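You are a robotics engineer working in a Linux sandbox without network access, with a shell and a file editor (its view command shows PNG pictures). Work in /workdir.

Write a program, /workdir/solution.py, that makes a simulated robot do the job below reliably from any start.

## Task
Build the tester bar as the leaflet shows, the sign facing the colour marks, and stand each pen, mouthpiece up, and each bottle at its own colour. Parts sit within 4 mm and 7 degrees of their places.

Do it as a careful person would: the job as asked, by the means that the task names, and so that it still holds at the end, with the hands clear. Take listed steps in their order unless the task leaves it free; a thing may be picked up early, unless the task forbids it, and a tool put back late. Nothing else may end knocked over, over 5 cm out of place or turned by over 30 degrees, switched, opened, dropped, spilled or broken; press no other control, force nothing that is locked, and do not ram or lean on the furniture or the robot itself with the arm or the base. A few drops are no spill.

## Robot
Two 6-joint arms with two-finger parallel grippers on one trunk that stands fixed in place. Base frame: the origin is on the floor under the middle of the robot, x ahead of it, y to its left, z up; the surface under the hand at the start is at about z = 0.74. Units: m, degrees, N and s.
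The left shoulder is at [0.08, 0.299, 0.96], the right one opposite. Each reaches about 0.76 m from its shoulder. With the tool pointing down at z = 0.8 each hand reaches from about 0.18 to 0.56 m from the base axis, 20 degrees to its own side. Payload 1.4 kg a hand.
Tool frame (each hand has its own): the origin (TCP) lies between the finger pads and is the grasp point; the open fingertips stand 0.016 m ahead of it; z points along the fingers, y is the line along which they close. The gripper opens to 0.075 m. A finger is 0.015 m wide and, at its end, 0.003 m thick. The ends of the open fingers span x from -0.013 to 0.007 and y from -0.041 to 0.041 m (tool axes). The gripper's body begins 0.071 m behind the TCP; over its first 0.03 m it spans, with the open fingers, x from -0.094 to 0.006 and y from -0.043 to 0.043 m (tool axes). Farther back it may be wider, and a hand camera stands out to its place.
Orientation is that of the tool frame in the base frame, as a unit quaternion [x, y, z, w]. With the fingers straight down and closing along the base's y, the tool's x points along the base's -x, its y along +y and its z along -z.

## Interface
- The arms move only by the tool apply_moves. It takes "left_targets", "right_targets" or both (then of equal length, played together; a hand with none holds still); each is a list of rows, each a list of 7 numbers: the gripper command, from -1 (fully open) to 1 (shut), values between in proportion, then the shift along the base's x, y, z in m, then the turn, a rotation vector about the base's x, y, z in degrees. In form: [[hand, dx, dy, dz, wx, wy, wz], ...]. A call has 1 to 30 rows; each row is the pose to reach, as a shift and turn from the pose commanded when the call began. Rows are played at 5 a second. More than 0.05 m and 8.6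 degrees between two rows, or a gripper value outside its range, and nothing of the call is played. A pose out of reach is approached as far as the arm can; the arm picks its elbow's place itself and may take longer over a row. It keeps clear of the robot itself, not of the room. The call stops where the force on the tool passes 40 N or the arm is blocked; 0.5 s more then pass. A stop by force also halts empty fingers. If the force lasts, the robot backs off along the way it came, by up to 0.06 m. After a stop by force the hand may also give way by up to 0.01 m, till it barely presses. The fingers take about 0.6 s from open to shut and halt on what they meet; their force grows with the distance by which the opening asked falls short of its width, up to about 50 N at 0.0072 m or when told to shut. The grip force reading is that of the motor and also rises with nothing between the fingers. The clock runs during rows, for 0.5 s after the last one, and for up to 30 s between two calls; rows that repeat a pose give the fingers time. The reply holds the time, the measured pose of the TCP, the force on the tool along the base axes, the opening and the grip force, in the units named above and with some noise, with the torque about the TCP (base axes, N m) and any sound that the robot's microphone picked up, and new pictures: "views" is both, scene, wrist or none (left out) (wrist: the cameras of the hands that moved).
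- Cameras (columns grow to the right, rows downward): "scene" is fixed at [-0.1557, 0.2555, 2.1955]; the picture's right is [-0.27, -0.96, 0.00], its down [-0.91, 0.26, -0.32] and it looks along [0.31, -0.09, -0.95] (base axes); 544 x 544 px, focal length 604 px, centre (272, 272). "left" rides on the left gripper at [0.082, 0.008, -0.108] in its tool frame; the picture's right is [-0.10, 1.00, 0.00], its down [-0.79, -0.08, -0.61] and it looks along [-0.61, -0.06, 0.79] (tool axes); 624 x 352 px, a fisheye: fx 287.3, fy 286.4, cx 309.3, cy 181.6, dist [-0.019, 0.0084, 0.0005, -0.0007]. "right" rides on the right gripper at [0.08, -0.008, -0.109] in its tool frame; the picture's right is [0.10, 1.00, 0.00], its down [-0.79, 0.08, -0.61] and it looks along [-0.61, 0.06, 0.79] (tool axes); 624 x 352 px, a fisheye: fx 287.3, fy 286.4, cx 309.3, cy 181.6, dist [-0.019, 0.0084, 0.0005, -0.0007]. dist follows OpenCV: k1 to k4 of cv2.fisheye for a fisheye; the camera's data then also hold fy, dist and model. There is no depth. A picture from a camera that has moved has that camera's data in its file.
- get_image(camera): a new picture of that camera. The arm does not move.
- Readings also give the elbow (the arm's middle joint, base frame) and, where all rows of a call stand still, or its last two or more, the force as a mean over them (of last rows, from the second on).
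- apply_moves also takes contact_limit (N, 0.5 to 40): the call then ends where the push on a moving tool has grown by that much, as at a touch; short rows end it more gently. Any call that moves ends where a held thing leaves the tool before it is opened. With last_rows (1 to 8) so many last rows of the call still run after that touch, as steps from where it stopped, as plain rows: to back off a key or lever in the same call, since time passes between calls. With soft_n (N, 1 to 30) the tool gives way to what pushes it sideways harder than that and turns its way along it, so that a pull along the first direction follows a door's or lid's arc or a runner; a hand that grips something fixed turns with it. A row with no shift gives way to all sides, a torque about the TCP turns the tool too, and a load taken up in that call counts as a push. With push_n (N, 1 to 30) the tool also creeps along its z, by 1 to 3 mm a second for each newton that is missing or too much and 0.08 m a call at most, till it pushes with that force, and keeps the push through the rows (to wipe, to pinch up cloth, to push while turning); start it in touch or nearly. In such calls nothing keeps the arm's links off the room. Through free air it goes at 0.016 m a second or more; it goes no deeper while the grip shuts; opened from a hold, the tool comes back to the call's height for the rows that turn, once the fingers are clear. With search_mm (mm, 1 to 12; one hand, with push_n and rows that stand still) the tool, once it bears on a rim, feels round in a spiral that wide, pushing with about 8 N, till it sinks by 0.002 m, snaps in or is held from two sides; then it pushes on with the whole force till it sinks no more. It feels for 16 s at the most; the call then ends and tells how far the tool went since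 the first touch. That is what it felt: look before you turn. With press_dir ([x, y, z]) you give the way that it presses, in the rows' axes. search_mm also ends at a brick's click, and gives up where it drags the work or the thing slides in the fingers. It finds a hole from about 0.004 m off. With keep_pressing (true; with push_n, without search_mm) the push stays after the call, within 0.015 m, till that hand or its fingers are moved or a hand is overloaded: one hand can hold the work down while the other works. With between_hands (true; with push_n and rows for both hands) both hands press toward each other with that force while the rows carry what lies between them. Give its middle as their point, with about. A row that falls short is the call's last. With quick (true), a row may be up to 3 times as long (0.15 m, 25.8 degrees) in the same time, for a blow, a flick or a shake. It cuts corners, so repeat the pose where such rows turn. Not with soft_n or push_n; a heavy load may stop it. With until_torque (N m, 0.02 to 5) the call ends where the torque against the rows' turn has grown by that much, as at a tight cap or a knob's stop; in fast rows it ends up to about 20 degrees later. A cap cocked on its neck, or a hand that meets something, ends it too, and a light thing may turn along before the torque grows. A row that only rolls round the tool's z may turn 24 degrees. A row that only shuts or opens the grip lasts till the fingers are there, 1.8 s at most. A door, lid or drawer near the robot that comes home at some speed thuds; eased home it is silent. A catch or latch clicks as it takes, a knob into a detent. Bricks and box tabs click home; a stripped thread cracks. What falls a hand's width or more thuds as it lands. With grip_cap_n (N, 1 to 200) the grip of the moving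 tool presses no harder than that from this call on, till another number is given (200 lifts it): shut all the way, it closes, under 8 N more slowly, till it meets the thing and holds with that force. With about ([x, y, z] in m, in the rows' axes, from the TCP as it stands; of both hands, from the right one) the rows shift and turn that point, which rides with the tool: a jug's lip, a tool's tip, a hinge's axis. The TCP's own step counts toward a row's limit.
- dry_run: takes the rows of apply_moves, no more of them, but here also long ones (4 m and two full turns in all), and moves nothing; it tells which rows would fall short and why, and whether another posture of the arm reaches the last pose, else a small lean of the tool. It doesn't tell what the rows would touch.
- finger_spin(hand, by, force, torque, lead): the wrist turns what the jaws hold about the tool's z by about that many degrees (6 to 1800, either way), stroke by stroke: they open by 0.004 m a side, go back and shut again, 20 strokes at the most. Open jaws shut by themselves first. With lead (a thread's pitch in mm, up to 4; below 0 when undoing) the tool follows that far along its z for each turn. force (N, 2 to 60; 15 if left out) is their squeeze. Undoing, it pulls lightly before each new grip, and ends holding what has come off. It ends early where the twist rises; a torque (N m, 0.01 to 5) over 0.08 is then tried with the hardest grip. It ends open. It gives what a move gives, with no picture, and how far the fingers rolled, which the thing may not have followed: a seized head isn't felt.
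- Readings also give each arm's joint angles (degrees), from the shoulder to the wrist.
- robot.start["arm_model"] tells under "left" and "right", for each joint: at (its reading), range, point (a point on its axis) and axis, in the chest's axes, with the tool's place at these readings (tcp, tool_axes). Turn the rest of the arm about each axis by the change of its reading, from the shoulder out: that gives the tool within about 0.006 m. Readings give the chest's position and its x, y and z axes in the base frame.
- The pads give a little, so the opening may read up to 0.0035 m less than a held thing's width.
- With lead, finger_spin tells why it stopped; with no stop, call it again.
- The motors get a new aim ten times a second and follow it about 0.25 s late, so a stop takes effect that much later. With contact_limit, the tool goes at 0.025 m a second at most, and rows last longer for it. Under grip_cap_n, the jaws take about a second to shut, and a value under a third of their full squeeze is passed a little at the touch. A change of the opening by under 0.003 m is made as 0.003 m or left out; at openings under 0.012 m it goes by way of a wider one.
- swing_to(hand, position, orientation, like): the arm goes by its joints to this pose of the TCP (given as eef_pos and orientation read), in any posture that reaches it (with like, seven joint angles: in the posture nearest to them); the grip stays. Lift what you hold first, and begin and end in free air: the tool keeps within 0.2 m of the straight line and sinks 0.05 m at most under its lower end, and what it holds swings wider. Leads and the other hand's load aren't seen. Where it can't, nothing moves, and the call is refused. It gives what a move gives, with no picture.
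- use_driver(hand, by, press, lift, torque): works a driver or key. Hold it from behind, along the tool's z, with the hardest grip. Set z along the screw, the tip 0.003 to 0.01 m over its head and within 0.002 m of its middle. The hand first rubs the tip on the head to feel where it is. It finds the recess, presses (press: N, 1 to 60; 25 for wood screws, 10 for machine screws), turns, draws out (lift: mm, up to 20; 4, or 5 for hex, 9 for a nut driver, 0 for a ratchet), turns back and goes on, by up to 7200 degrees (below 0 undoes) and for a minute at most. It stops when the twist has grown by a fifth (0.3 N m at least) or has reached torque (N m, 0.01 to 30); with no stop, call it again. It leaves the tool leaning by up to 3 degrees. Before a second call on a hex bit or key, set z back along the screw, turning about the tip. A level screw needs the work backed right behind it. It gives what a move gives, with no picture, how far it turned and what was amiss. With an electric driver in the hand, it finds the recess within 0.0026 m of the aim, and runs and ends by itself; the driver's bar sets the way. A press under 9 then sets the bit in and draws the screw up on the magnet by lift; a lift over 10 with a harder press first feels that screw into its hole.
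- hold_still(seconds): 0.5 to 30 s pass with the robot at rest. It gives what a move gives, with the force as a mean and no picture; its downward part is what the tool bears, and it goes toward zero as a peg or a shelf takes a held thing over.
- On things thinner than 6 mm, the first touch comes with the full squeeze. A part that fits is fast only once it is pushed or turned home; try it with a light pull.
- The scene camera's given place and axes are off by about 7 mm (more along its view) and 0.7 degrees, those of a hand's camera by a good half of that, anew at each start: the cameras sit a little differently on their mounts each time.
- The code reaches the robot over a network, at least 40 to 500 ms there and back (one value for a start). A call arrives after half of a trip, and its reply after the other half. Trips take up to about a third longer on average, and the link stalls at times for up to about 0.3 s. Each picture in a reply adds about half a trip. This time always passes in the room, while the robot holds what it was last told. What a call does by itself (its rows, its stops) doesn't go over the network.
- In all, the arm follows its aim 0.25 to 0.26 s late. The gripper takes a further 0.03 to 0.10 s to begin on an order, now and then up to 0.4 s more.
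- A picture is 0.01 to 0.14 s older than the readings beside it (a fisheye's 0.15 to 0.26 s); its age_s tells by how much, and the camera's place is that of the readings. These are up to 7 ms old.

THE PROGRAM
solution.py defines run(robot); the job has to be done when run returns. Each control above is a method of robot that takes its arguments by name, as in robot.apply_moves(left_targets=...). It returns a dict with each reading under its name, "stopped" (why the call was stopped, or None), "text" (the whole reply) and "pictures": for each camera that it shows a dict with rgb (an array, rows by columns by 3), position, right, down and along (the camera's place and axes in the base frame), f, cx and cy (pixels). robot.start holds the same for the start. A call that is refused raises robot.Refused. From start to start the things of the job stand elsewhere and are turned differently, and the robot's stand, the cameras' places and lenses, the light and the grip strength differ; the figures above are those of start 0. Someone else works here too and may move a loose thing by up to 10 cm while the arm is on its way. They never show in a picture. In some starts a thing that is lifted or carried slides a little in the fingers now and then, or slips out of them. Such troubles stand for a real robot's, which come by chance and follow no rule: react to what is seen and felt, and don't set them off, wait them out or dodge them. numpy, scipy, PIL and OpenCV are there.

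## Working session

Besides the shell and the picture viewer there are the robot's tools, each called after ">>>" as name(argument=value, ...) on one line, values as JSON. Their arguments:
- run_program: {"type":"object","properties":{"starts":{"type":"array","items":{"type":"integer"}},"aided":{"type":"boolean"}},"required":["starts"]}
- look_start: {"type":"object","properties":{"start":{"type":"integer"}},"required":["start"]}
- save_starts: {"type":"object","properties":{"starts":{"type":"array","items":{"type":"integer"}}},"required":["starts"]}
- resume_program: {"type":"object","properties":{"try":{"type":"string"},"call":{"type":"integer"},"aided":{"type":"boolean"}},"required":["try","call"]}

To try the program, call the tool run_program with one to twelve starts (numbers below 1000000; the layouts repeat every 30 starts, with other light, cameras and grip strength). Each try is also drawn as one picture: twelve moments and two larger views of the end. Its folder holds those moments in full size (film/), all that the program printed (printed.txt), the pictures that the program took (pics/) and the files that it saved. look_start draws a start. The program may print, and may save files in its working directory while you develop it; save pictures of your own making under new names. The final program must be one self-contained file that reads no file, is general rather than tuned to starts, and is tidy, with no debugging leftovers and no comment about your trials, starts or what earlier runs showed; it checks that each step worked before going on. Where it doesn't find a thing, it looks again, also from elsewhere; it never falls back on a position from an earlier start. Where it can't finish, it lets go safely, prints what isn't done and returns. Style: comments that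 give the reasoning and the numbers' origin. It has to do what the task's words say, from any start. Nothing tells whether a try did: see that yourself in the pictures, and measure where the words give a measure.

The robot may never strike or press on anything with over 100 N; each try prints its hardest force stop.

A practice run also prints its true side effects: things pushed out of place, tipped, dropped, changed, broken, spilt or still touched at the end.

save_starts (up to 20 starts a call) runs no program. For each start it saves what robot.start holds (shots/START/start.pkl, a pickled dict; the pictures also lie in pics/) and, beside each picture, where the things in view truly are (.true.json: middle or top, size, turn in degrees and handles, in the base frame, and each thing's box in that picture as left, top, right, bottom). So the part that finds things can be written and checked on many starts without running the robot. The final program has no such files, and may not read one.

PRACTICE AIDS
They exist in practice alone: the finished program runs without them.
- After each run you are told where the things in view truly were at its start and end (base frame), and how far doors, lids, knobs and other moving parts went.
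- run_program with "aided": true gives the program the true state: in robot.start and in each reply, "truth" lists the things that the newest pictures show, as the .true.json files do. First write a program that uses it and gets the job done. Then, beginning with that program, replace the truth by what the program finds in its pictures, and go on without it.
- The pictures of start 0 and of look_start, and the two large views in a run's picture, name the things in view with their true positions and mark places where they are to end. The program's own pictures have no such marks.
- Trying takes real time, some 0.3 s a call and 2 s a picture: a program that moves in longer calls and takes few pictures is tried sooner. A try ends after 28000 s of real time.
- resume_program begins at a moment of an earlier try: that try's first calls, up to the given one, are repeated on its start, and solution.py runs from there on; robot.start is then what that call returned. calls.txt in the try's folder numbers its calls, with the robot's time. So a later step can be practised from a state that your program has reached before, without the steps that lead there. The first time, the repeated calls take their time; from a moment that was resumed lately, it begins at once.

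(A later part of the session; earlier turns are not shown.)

View /workdir/v/a.png

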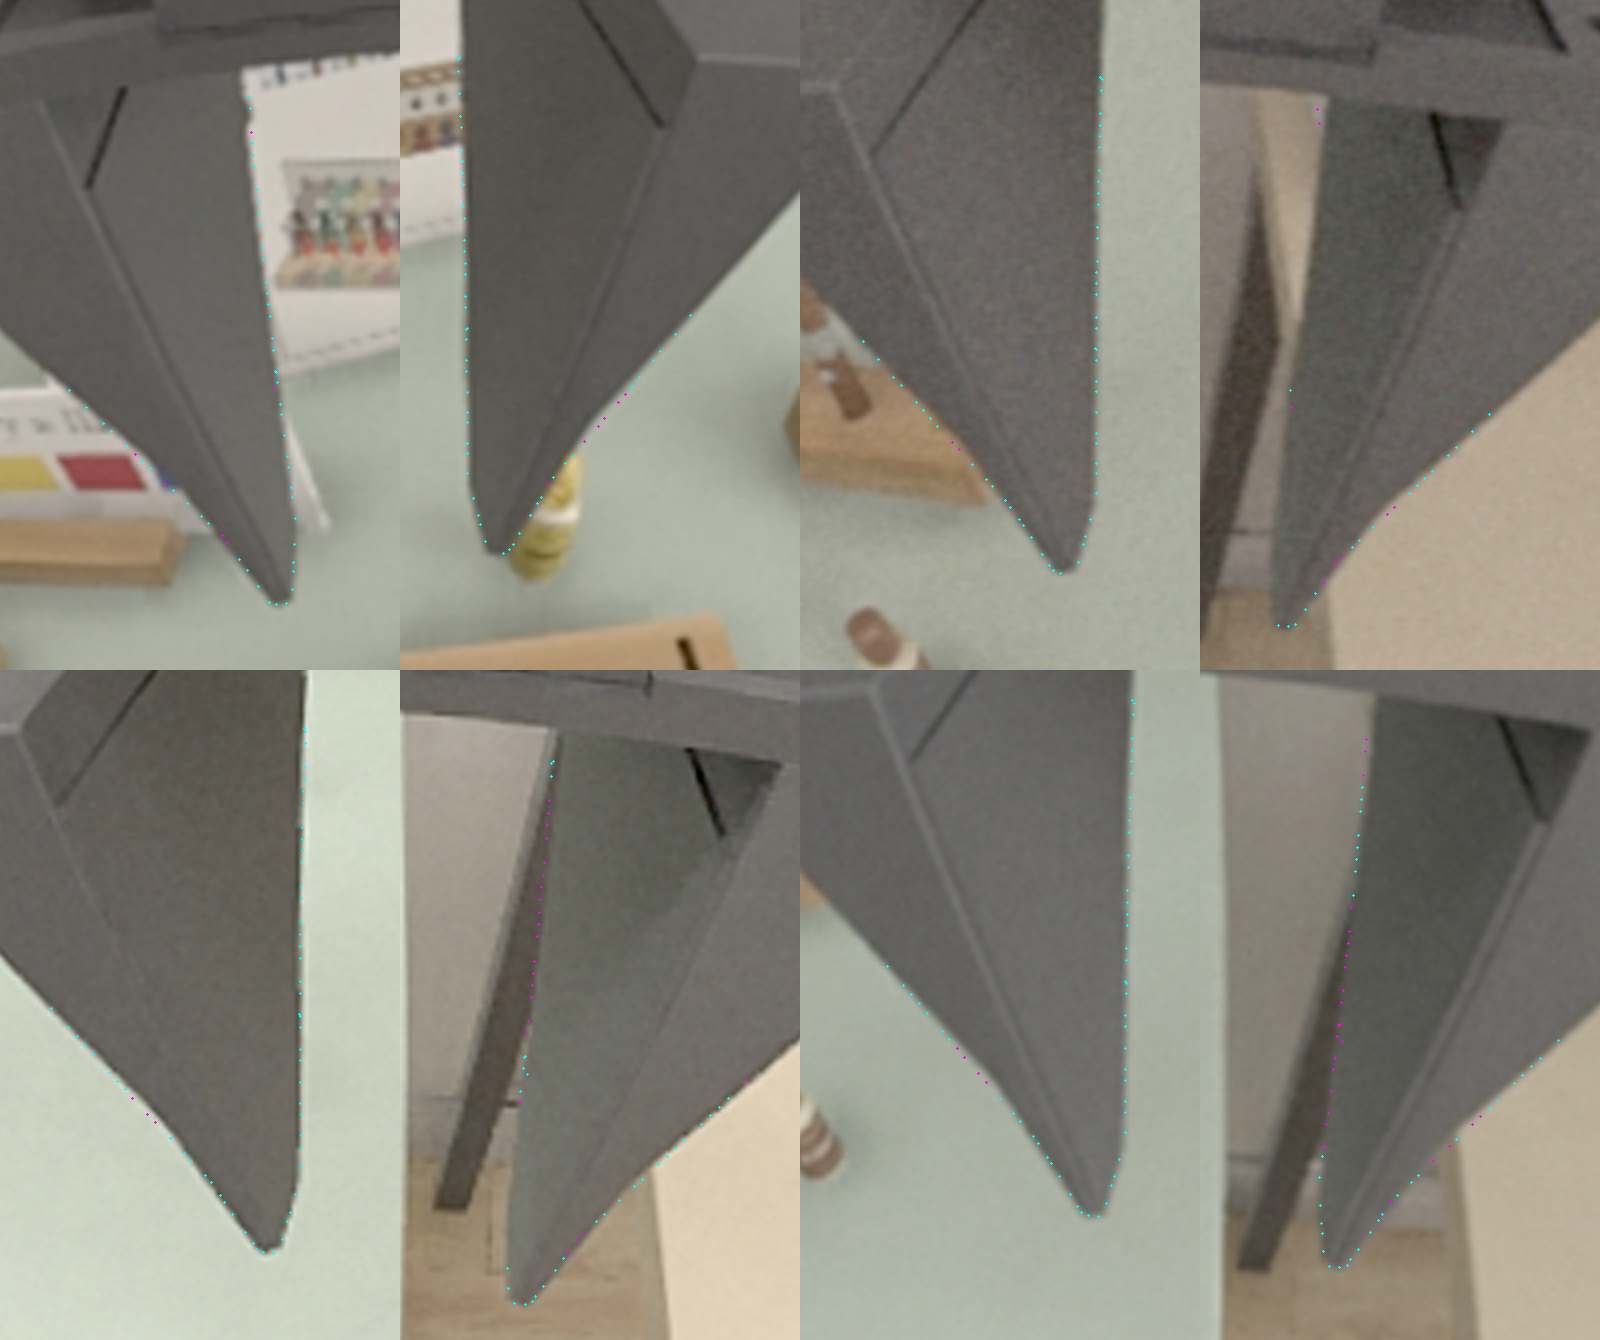

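```bash
cd /workdir; wc -l src/*.py; cat src/10_geom.py src/20_shapes.py
```

```text
   188 src/10_geom.py
   177 src/20_shapes.py
   489 src/30_vision.py
    86 src/35_bench.py
   150 src/40_arm.py
   215 src/45_rig.py
   241 src/50_plan.py
   493 src/60_job.py
  2039 total
import collections
import contextlib
import functools
import itertools

import cv2
import numpy as np
from scipy.optimize import linear_sum_assignment
from scipy.sparse import coo_matrix
from scipy.sparse.csgraph import dijkstra
from scipy.spatial import ConvexHull
from scipy.spatial.distance import cdist
from scipy.spatial.transform import Rotation

DEBUG = print
MM = 0.001
DEG = np.pi / 180
TABLE_Z = 0.74  # given with the robot's data; refined from the pictures
SIDES = {"left": 1, "right": -1}


class Trouble(Exception):
    """A step did not work and cannot be retried from where it stands."""


# ---------------------------------------------------------------- poses (4 x 4 matrices)

def pose(rotation=np.eye(3), position=(0, 0, 0)):
    T = np.eye(4)
    T[:3, :3], T[:3, 3] = rotation, position
    return T


def shift(x=0.0, y=0.0, z=0.0):
    return pose(position=(x, y, z))


def turn(axis, degrees):
    i, j = {"x": (1, 2), "y": (2, 0), "z": (0, 1)}[axis]
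    T = np.eye(4)
    T[i, i] = T[j, j] = np.cos(degrees * DEG)
    T[j, i] = np.sin(degrees * DEG)
    T[i, j] = -T[j, i]
    return T


def flat(x, y, yaw, z=0.0):
    return shift(x, y, z) @ turn("z", yaw)


def inverse(T):
    return pose(T[:3, :3].T, -T[:3, :3].T @ T[:3, 3])


def apply(T, points):
    return np.asarray(points) @ T[:3, :3].T + T[:3, 3]


def nudge(step):
    """Pose from a shift (m) and a rotation vector (rad)."""
    return pose(cv2.Rodrigues(np.array(step[3:], float))[0], step[:3])


def rotation_vector(T):
    return Rotation.from_matrix(T[:3, :3]).as_rotvec()


def blend(A, B, part):
    """The pose that part of the way along the straight line from A to B."""
    rotation = nudge(np.r_[0, 0, 0, rotation_vector(B @ inverse(A)) * part]) @ A
    return pose(rotation[:3, :3], A[:3, 3] + (B[:3, 3] - A[:3, 3]) * part)


def apart(A, B):
    """Distance (m) and angle (degrees) between two poses."""
    cosine = (np.sum(A[:3, :3] * B[:3, :3]) - 1) / 2
    return np.linalg.norm(A[:3, 3] - B[:3, 3]), np.arccos(np.clip(cosine, -1, 1)) / DEG


def yaw_of(T):
    return np.arctan2(T[1, 0], T[0, 0]) / DEG


def tilt_of(T):
    return np.arccos(np.clip(T[2, 2], -1, 1)) / DEG


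def wrap(degrees):
    return (degrees + 180) % 360 - 180


def unit(vectors):
    return vectors / (np.linalg.norm(vectors, axis=-1, keepdims=True) + 1e-12)


DOWN = pose(np.diag([-1.0, 1.0, -1.0]))  # fingers straight down, closing along y


def hand(position, yaw=0.0, pitch=0.0, roll=0.0):
    """Tool pose whose fingers lean from straight down by pitch, toward the heading yaw."""
    return shift(*position) @ turn("z", yaw) @ turn("y", -pitch) @ turn("x", roll) @ DOWN


# ---------------------------------------------------------------- the arm's kinematics

# Link lengths and joint ranges are those of robot.start["arm_model"], turned into the posture
# with the upper arm upright, the forearm level and the tool down. The third of the seven
# joint readings belongs to no joint and is left out.
SHOULDER = np.array([0.06, 0.3, 0.96])
SHOULDER_OFFSET, UPPER_ARM, FOREARM, WRIST_LINK = 0.02, 0.264, (0.245, 0.06), 0.0741
WRIST_IN_TOOL = np.array([-0.044, 0.0, -0.1663])
# The elbow is straight at 14 degrees; near there a millimetre takes degrees, so 26 counts as its limit.
JOINT_MIN = np.array([-148.0, -88, 26, -88, 2, -118])
JOINT_MAX = np.array([173.0, 118, 175, 88, 178, 118])


def shoulder(side):
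    return SHOULDER * [1, SIDES[side], 1]


def heading(side, point):
    """Direction (degrees) in which the arm's first axis sees a point."""
    away = np.asarray(point)[:2] - shoulder(side)[:2]
    return np.arctan2(away[1], away[0]) / DEG


def link_frames(side, q):
    """Frames of the six joints and of the tool."""
    s = SIDES[side]
    steps = [shift(*shoulder(side)) @ turn("z", -s * q[0]),
             shift(SHOULDER_OFFSET) @ turn("y", q[1]),
             shift(z=UPPER_ARM) @ turn("y", q[2] - 90),
             shift(FOREARM[0], 0, FOREARM[1]) @ turn("y", q[3] - 90),
             shift(z=-WRIST_LINK) @ turn("x", s * (q[4] - 90)),
             turn("z", s * q[5]),
             DOWN @ shift(*-WRIST_IN_TOOL)]
    return list(itertools.accumulate(steps, np.matmul))


def forward(side, q):
    return link_frames(side, q)[-1]


def joint_twists(side, q):
    """Per radian of each joint (columns): the velocity at the origin and the spin."""
    s, frames = SIDES[side], link_frames(side, q)
    axes = np.array([sign * F[:3, k] for F, (sign, k) in
                     zip(frames, [(-s, 2), (1, 1), (1, 1), (1, 1), (s, 0), (s, 2)])])
    origins = np.array([F[:3, 3] for F in frames[:6]])
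    return np.hstack([np.cross(origins, axes), axes]).T


def solve_joints(side, T):
    """Joint angles (elbow up) for a tool pose or an array of them; out of reach, those of the stretched arm."""
    s, R = SIDES[side], T[..., :3, :3]
    x, y, z = np.moveaxis(R @ WRIST_IN_TOOL + T[..., :3, 3] - shoulder(side), -1, 0)
    azimuth = np.arctan2(y, x)
    (xx, xy, xz), (yx, yy, yz), (_, _, zz) = np.moveaxis(R @ DOWN[:3, :3], (-2, -1), (0, 1))
    cos, sin = np.cos(azimuth), np.sin(azimuth)
    pitch = np.arctan2(cos * xz + sin * yz, zz)
    out, up = np.hypot(x, y) - SHOULDER_OFFSET + WRIST_LINK * np.sin(pitch), z + WRIST_LINK * np.cos(pitch)
    forearm = np.hypot(*FOREARM)
    bend = np.arccos(np.clip((out ** 2 + up ** 2 - UPPER_ARM ** 2 - forearm ** 2) / (2 * UPPER_ARM * forearm), -1, 1))
    lean = np.arctan2(out, up) - np.arctan2(forearm * np.sin(bend), UPPER_ARM + forearm * np.cos(bend))
    elbow = bend + np.arctan2(FOREARM[1], FOREARM[0])
    return np.stack([-s * azimuth, lean, elbow, np.pi + pitch - lean - elbow,
                     np.pi / 2 - s * np.arcsin(np.clip(cos * yz - sin * xz, -1, 1)),
                     s * np.arctan2(cos * yx - sin * xx, cos * yy - sin * xy)], -1) / DEG


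def joint_room(q):
    """Degrees to the nearest joint limit."""
    return np.minimum(q - JOINT_MIN, JOINT_MAX - q).min(-1)


def strain(q):
    """Cost of a posture: it grows near the joints' limits, and a little as the wrist turns aside."""
    room = joint_room(q)
    cost = (np.maximum(16 - room, 0) / 10) ** 2 + ((q[..., 4] - 90) / 60) ** 2 + (q[..., 5] / 200) ** 2
    return np.where(room > 2, cost, np.inf)


def tool_jacobian(side, q, point):
    """Velocity of a point on the tool and its spin, per radian of each joint."""
    twists = joint_twists(side, q)
    return np.vstack([twists[:3] + np.cross(twists[3:].T, point).T, twists[3:]])



# ---------------------------------------------------------------- the things, as convex solids

# Sizes are in mm, measured from the hand cameras' pictures. Colours are typical RGB values;
# only their ratios are used, so the light and the camera's cast do not matter.
TABLE = (170, 182, 155)
WOOD, BLOCK, HOLE, SLOT = (205, 155, 100), (165, 118, 72), (115, 80, 48), (60, 42, 26)
DARK, WHITE, SILVER, IVORY = (52, 52, 54), (228, 224, 216), (180, 178, 168), (205, 195, 170)
COLOURS = {"brown": (112, 72, 50), "green": (50, 145, 95), "yellow": (222, 190, 75),
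           "red": (170, 52, 58), "blue": (58, 88, 160)}  # in the leaflet's order
UNREAD = (115, 105, 90)  # stands for a colour that has not been read yet

BASE_HEIGHT = 21.5
PITCH = 40.0  # from hole to hole
PEN_ROW, BOTTLE_ROW = 9.8, -32.4
SLOT_X, SLOT_Y = 112.0, 21.9
PANEL_BODY, TAB_TOP, PANEL_TOP = 62.0, 74.5, 88.0
TAB_Y, FORK_Y = -12.0, 22.0
PEN_RADIUS, PEN_LENGTH = 7.0, 128.0
BOTTLE_RADIUS, BOTTLE_HEIGHT = 11.0, 62.0
SIGN_HEIGHT, NOTCH = 88.0, 8.0


class Solid:
    """A convex piece of one colour, with sample points along its edges."""

    def __init__(self, corners, colour, print_only=False, role=None, edges=True, glossy=False):
        corners = np.array(corners, float) * MM
        self.colour, self.print_only, self.role, self.glossy = colour, print_only, role, glossy
        hull = ConvexHull(corners)
        _, first, face = np.unique(hull.equations.round(5) + 0.0, axis=0, return_index=True, return_inverse=True)
        self.normals, self.offsets = hull.equations[first, :3], -hull.equations[first, 3]
        self.corners = corners[hull.vertices]
        self.centre = (corners.min(0) + corners.max(0)) / 2
        self.radius = np.linalg.norm(corners - self.centre, axis=1).max()
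        samples = []  # point, step along the edge, the two faces' normals
        for i, k in itertools.product(range(len(face) if edges else 0), range(3)):
            j = hull.neighbors[i, k]
            if i < j and face[i] != face[j]:
                a, b = corners[np.delete(hull.simplices[i], k)]
                n = int(np.ceil(np.linalg.norm(b - a) / (1.5 * MM)))
                samples += [[a + (b - a) * (m + 0.5) / n, (b - a) / n, self.normals[face[i]], self.normals[face[j]]]
                            for m in range(n)]
        self.samples = np.reshape(samples, (-1, 4, 3))

    def distance(self, points):
        """Signed distance of points from the surface (a little too short off the corners)."""
        return (points @ self.normals.T - self.offsets).max(-1)


def box(x, y, z, colour, **options):
    return Solid(list(itertools.product(x, y, z)), colour, **options)


def ring(radius, z, x=0.0, y=0.0):
    angles = np.arange(20) * 18 * DEG  # 20 corners, 0.6 % out, straddle the true circle
    return [(x + 1.006 * radius * np.cos(a), y + 1.006 * radius * np.sin(a), z) for a in angles]


def drum(radius, z, colour, x=0.0, y=0.0, **options):
    return Solid(ring(radius, z[0], x, y) + ring(radius, z[1], x, y), colour, **options)


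def span(middle, half):
    return middle - half, middle + half


def printed(z):
    """Holes and prints are drawn as patches that stand a hair proud of their face."""
    return z - 1.5, z + 0.03


def base_shape():
    """Origin in the middle of the top; the colour marks lie toward -y."""
    solids = [box(span(0, 130), span(0, 60), (-BASE_HEIGHT, 0), WOOD)]
    for k, name in enumerate(COLOURS):
        x = (k - 2) * PITCH
        solids += [drum(7.4, printed(0), HOLE, x, PEN_ROW, print_only=True),
                   drum(11.3, printed(0), HOLE, x, BOTTLE_ROW, print_only=True),
                   box(span(x, 16), (-58.5, -47.7), printed(0), COLOURS[name], print_only=True)]
    return solids + [box(span(x, 3.1), span(SLOT_Y, 30.3), printed(0), SLOT, print_only=True)
                     for x in (-SLOT_X, SLOT_X)]


def panel_shape():
    """Origin in the middle of the foot; the fork lies toward +y."""
    def tongue(middle, half, top):
        rings = [(PANEL_BODY - 2, 0), (top - 1.5, 0), (top, 0.8)]  # chamfered tip
        return Solid([(x, y, z) for z, cut in rings for x in span(0, 3 - cut) for y in span(middle, half - cut)],
                     DARK, glossy=True)
    return [box(span(0, 3), span(0, 30), (0, PANEL_BODY), DARK, glossy=True), tongue(TAB_Y, 8, TAB_TOP),
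            tongue(FORK_Y - 5.25, 2.75, PANEL_TOP), tongue(FORK_Y + 5.25, 2.75, PANEL_TOP)]


def shelf_shape():
    """Origin in the middle of the underside."""
    gap = (95, 90, 75)
    return ([box(span(0, 124), span(0, 21), (0, 6), WHITE)]
            + [drum(7.5, printed(6), gap, k * PITCH, print_only=True) for k in range(-2, 3)]
            + [box(span(x, 3.4), span(0, 8.4), printed(6), gap, print_only=True) for x in (-SLOT_X, SLOT_X)])


def sign_shape():
    """Origin in the middle of the lower edge; the print faces -y."""
    face = (200, 197, 190)
    solids = [box(span(0, 124), span(0, 2), (NOTCH, SIGN_HEIGHT), face)]
    solids += [box(x, span(0, 2), (0, NOTCH + 1), face) for x in ((-124, -115.5), (-108.5, 108.5), (115.5, 124))]
    return solids + [box(span((k - 2) * PITCH, 17), (-2.03, -0.5), (29.5, 53.5), colour, print_only=True)
                     for k, colour in enumerate(COLOURS.values())]


def pen_shape():
    """Origin in the middle of the foot."""
    bands = [(0, 3, SILVER), (3, 58.5, UNREAD), (58.5, 73.8, SILVER), (73.8, 106, UNREAD), (106, 112, SILVER)]
    return ([drum(PEN_RADIUS - 0.3, (low, high), colour, role=0 if colour is UNREAD else None) for low, high, colour in bands]
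            + [drum(4.2, (112, PEN_LENGTH - 0.7), (35, 35, 35))])


def bottle_shape(colour):
    """Origin in the middle of the foot."""
    radius = BOTTLE_RADIUS - 0.2  # round things darken toward their outline and so look a little thinner
    return [drum(radius, (0.5, 3.5), IVORY), drum(radius, (3.5, 36), colour, role=0),
            Solid(ring(radius, 36) + ring(radius, 39.5) + ring(7.7, 43), IVORY),
            Solid(ring(7.3, 43) + ring(7.3, BOTTLE_HEIGHT - 3) + ring(5, BOTTLE_HEIGHT - 0.5), colour, role=0)]


def block_shape(length, width, height):
    return [box(span(0, length / 2), span(0, width / 2), (0, height), BLOCK)]


def rest_shape():
    return [box(span(x, 6), span(0, 30), (0, 14), BLOCK) for x in (-60, 60)] + [box(span(0, 80), span(0, 8), (0, 4), BLOCK)]


def leaflet_shape():
    """An A3 board that leans back by 31 degrees. Origin on the table, under its lower edge."""
    def patch(x, up, slope, colour, depth=(-0.1, 1)):
        corners = [(a, b, c + slope * (a - x[0])) for a in x for b in depth for c in up]
        return Solid(apply(shift(z=4) @ turn("x", -31), corners), colour, print_only=depth[0] < 0, edges=False)
    ink, pale, grey = (110, 108, 102), (180, 160, 130), (135, 127, 115)
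    prints = [((-195, -26), (269, 289), 0, grey), ((-186, -112), (182, 207), -0.29, (135, 108, 72)),
              ((123, 191), (207, 228), -0.29, ink), ((-176, -120), (64, 93), -0.29, grey),
              ((-82, -12), (49, 84), -0.29, grey), ((14, 92), (47, 102), -0.29, (105, 95, 78)),
              ((106, 196), (40, 81), 0, (138, 124, 102))]  # the title and the darker drawings
    prints += [(span(x, 37), span(up, 12), -0.29, pale) for x, up in ((-49, 181), (51, 185), (151, 174), (-149, 49), (-49, 49))]
    prints += [(span(x, 6), span(up, 11), 0, ink) for x, up in  # the steps' numbers
               ((-192, 251), (-91, 251), (9, 251), (109, 251), (-192, 121), (-91, 121))]
    return [patch(span(0, 210), (0, 297), 0, (215, 212, 200), (0, 4))] + [patch(*args) for args in prints]


# The finger's sections from its tip back: tool z, the span in tool x, the thickness.
FINGER = [(16, -6, 6.5, 2.7), (-1, -19, 7.5, 4.2), (-30, -40, 8, 13.5), (-42, -58, 9, 21), (-54, -90, 10, 25),
          (-66, -92, 10, 26)]


def finger_shape(sign):
    """Origin on the gripping face; the finger's back lies toward sign * y."""
    def section(z, low, high, thick):
        return [(x, sign * y, z) for x in (low, high) for y in (0, thick)]
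    return [Solid(section(*a) + section(*b), DARK, edges=b[0] >= -30) for a, b in zip(FINGER, FINGER[1:])]


def palm_shape():
    """The gripper's body and the two motors behind it, in the tool's frame."""
    return [box((-94, 8), span(0, 46), (-100, -66), DARK, edges=False), drum(30, (-195, -100), DARK, -44, edges=False)]


def skin(solids, spacing):
    """Points on the surfaces of solids, some mm apart, for telling clearances."""
    points = []
    for solid in solids:
        for a, b, c in () if solid.print_only else solid.corners[ConvexHull(solid.corners).simplices]:
            n = int(max(np.linalg.norm([b - a, c - a, c - b], axis=1)) / (0.7 * spacing * MM)) + 1
            points += [a + (b - a) * i / n + (c - a) * j / n for i in range(n + 1) for j in range(n + 1 - i)]
    points = np.vstack([solid.corners for solid in solids] + [points])
    return points[np.unique(np.round(points / (spacing * MM)), axis=0, return_index=True)[1]]
```

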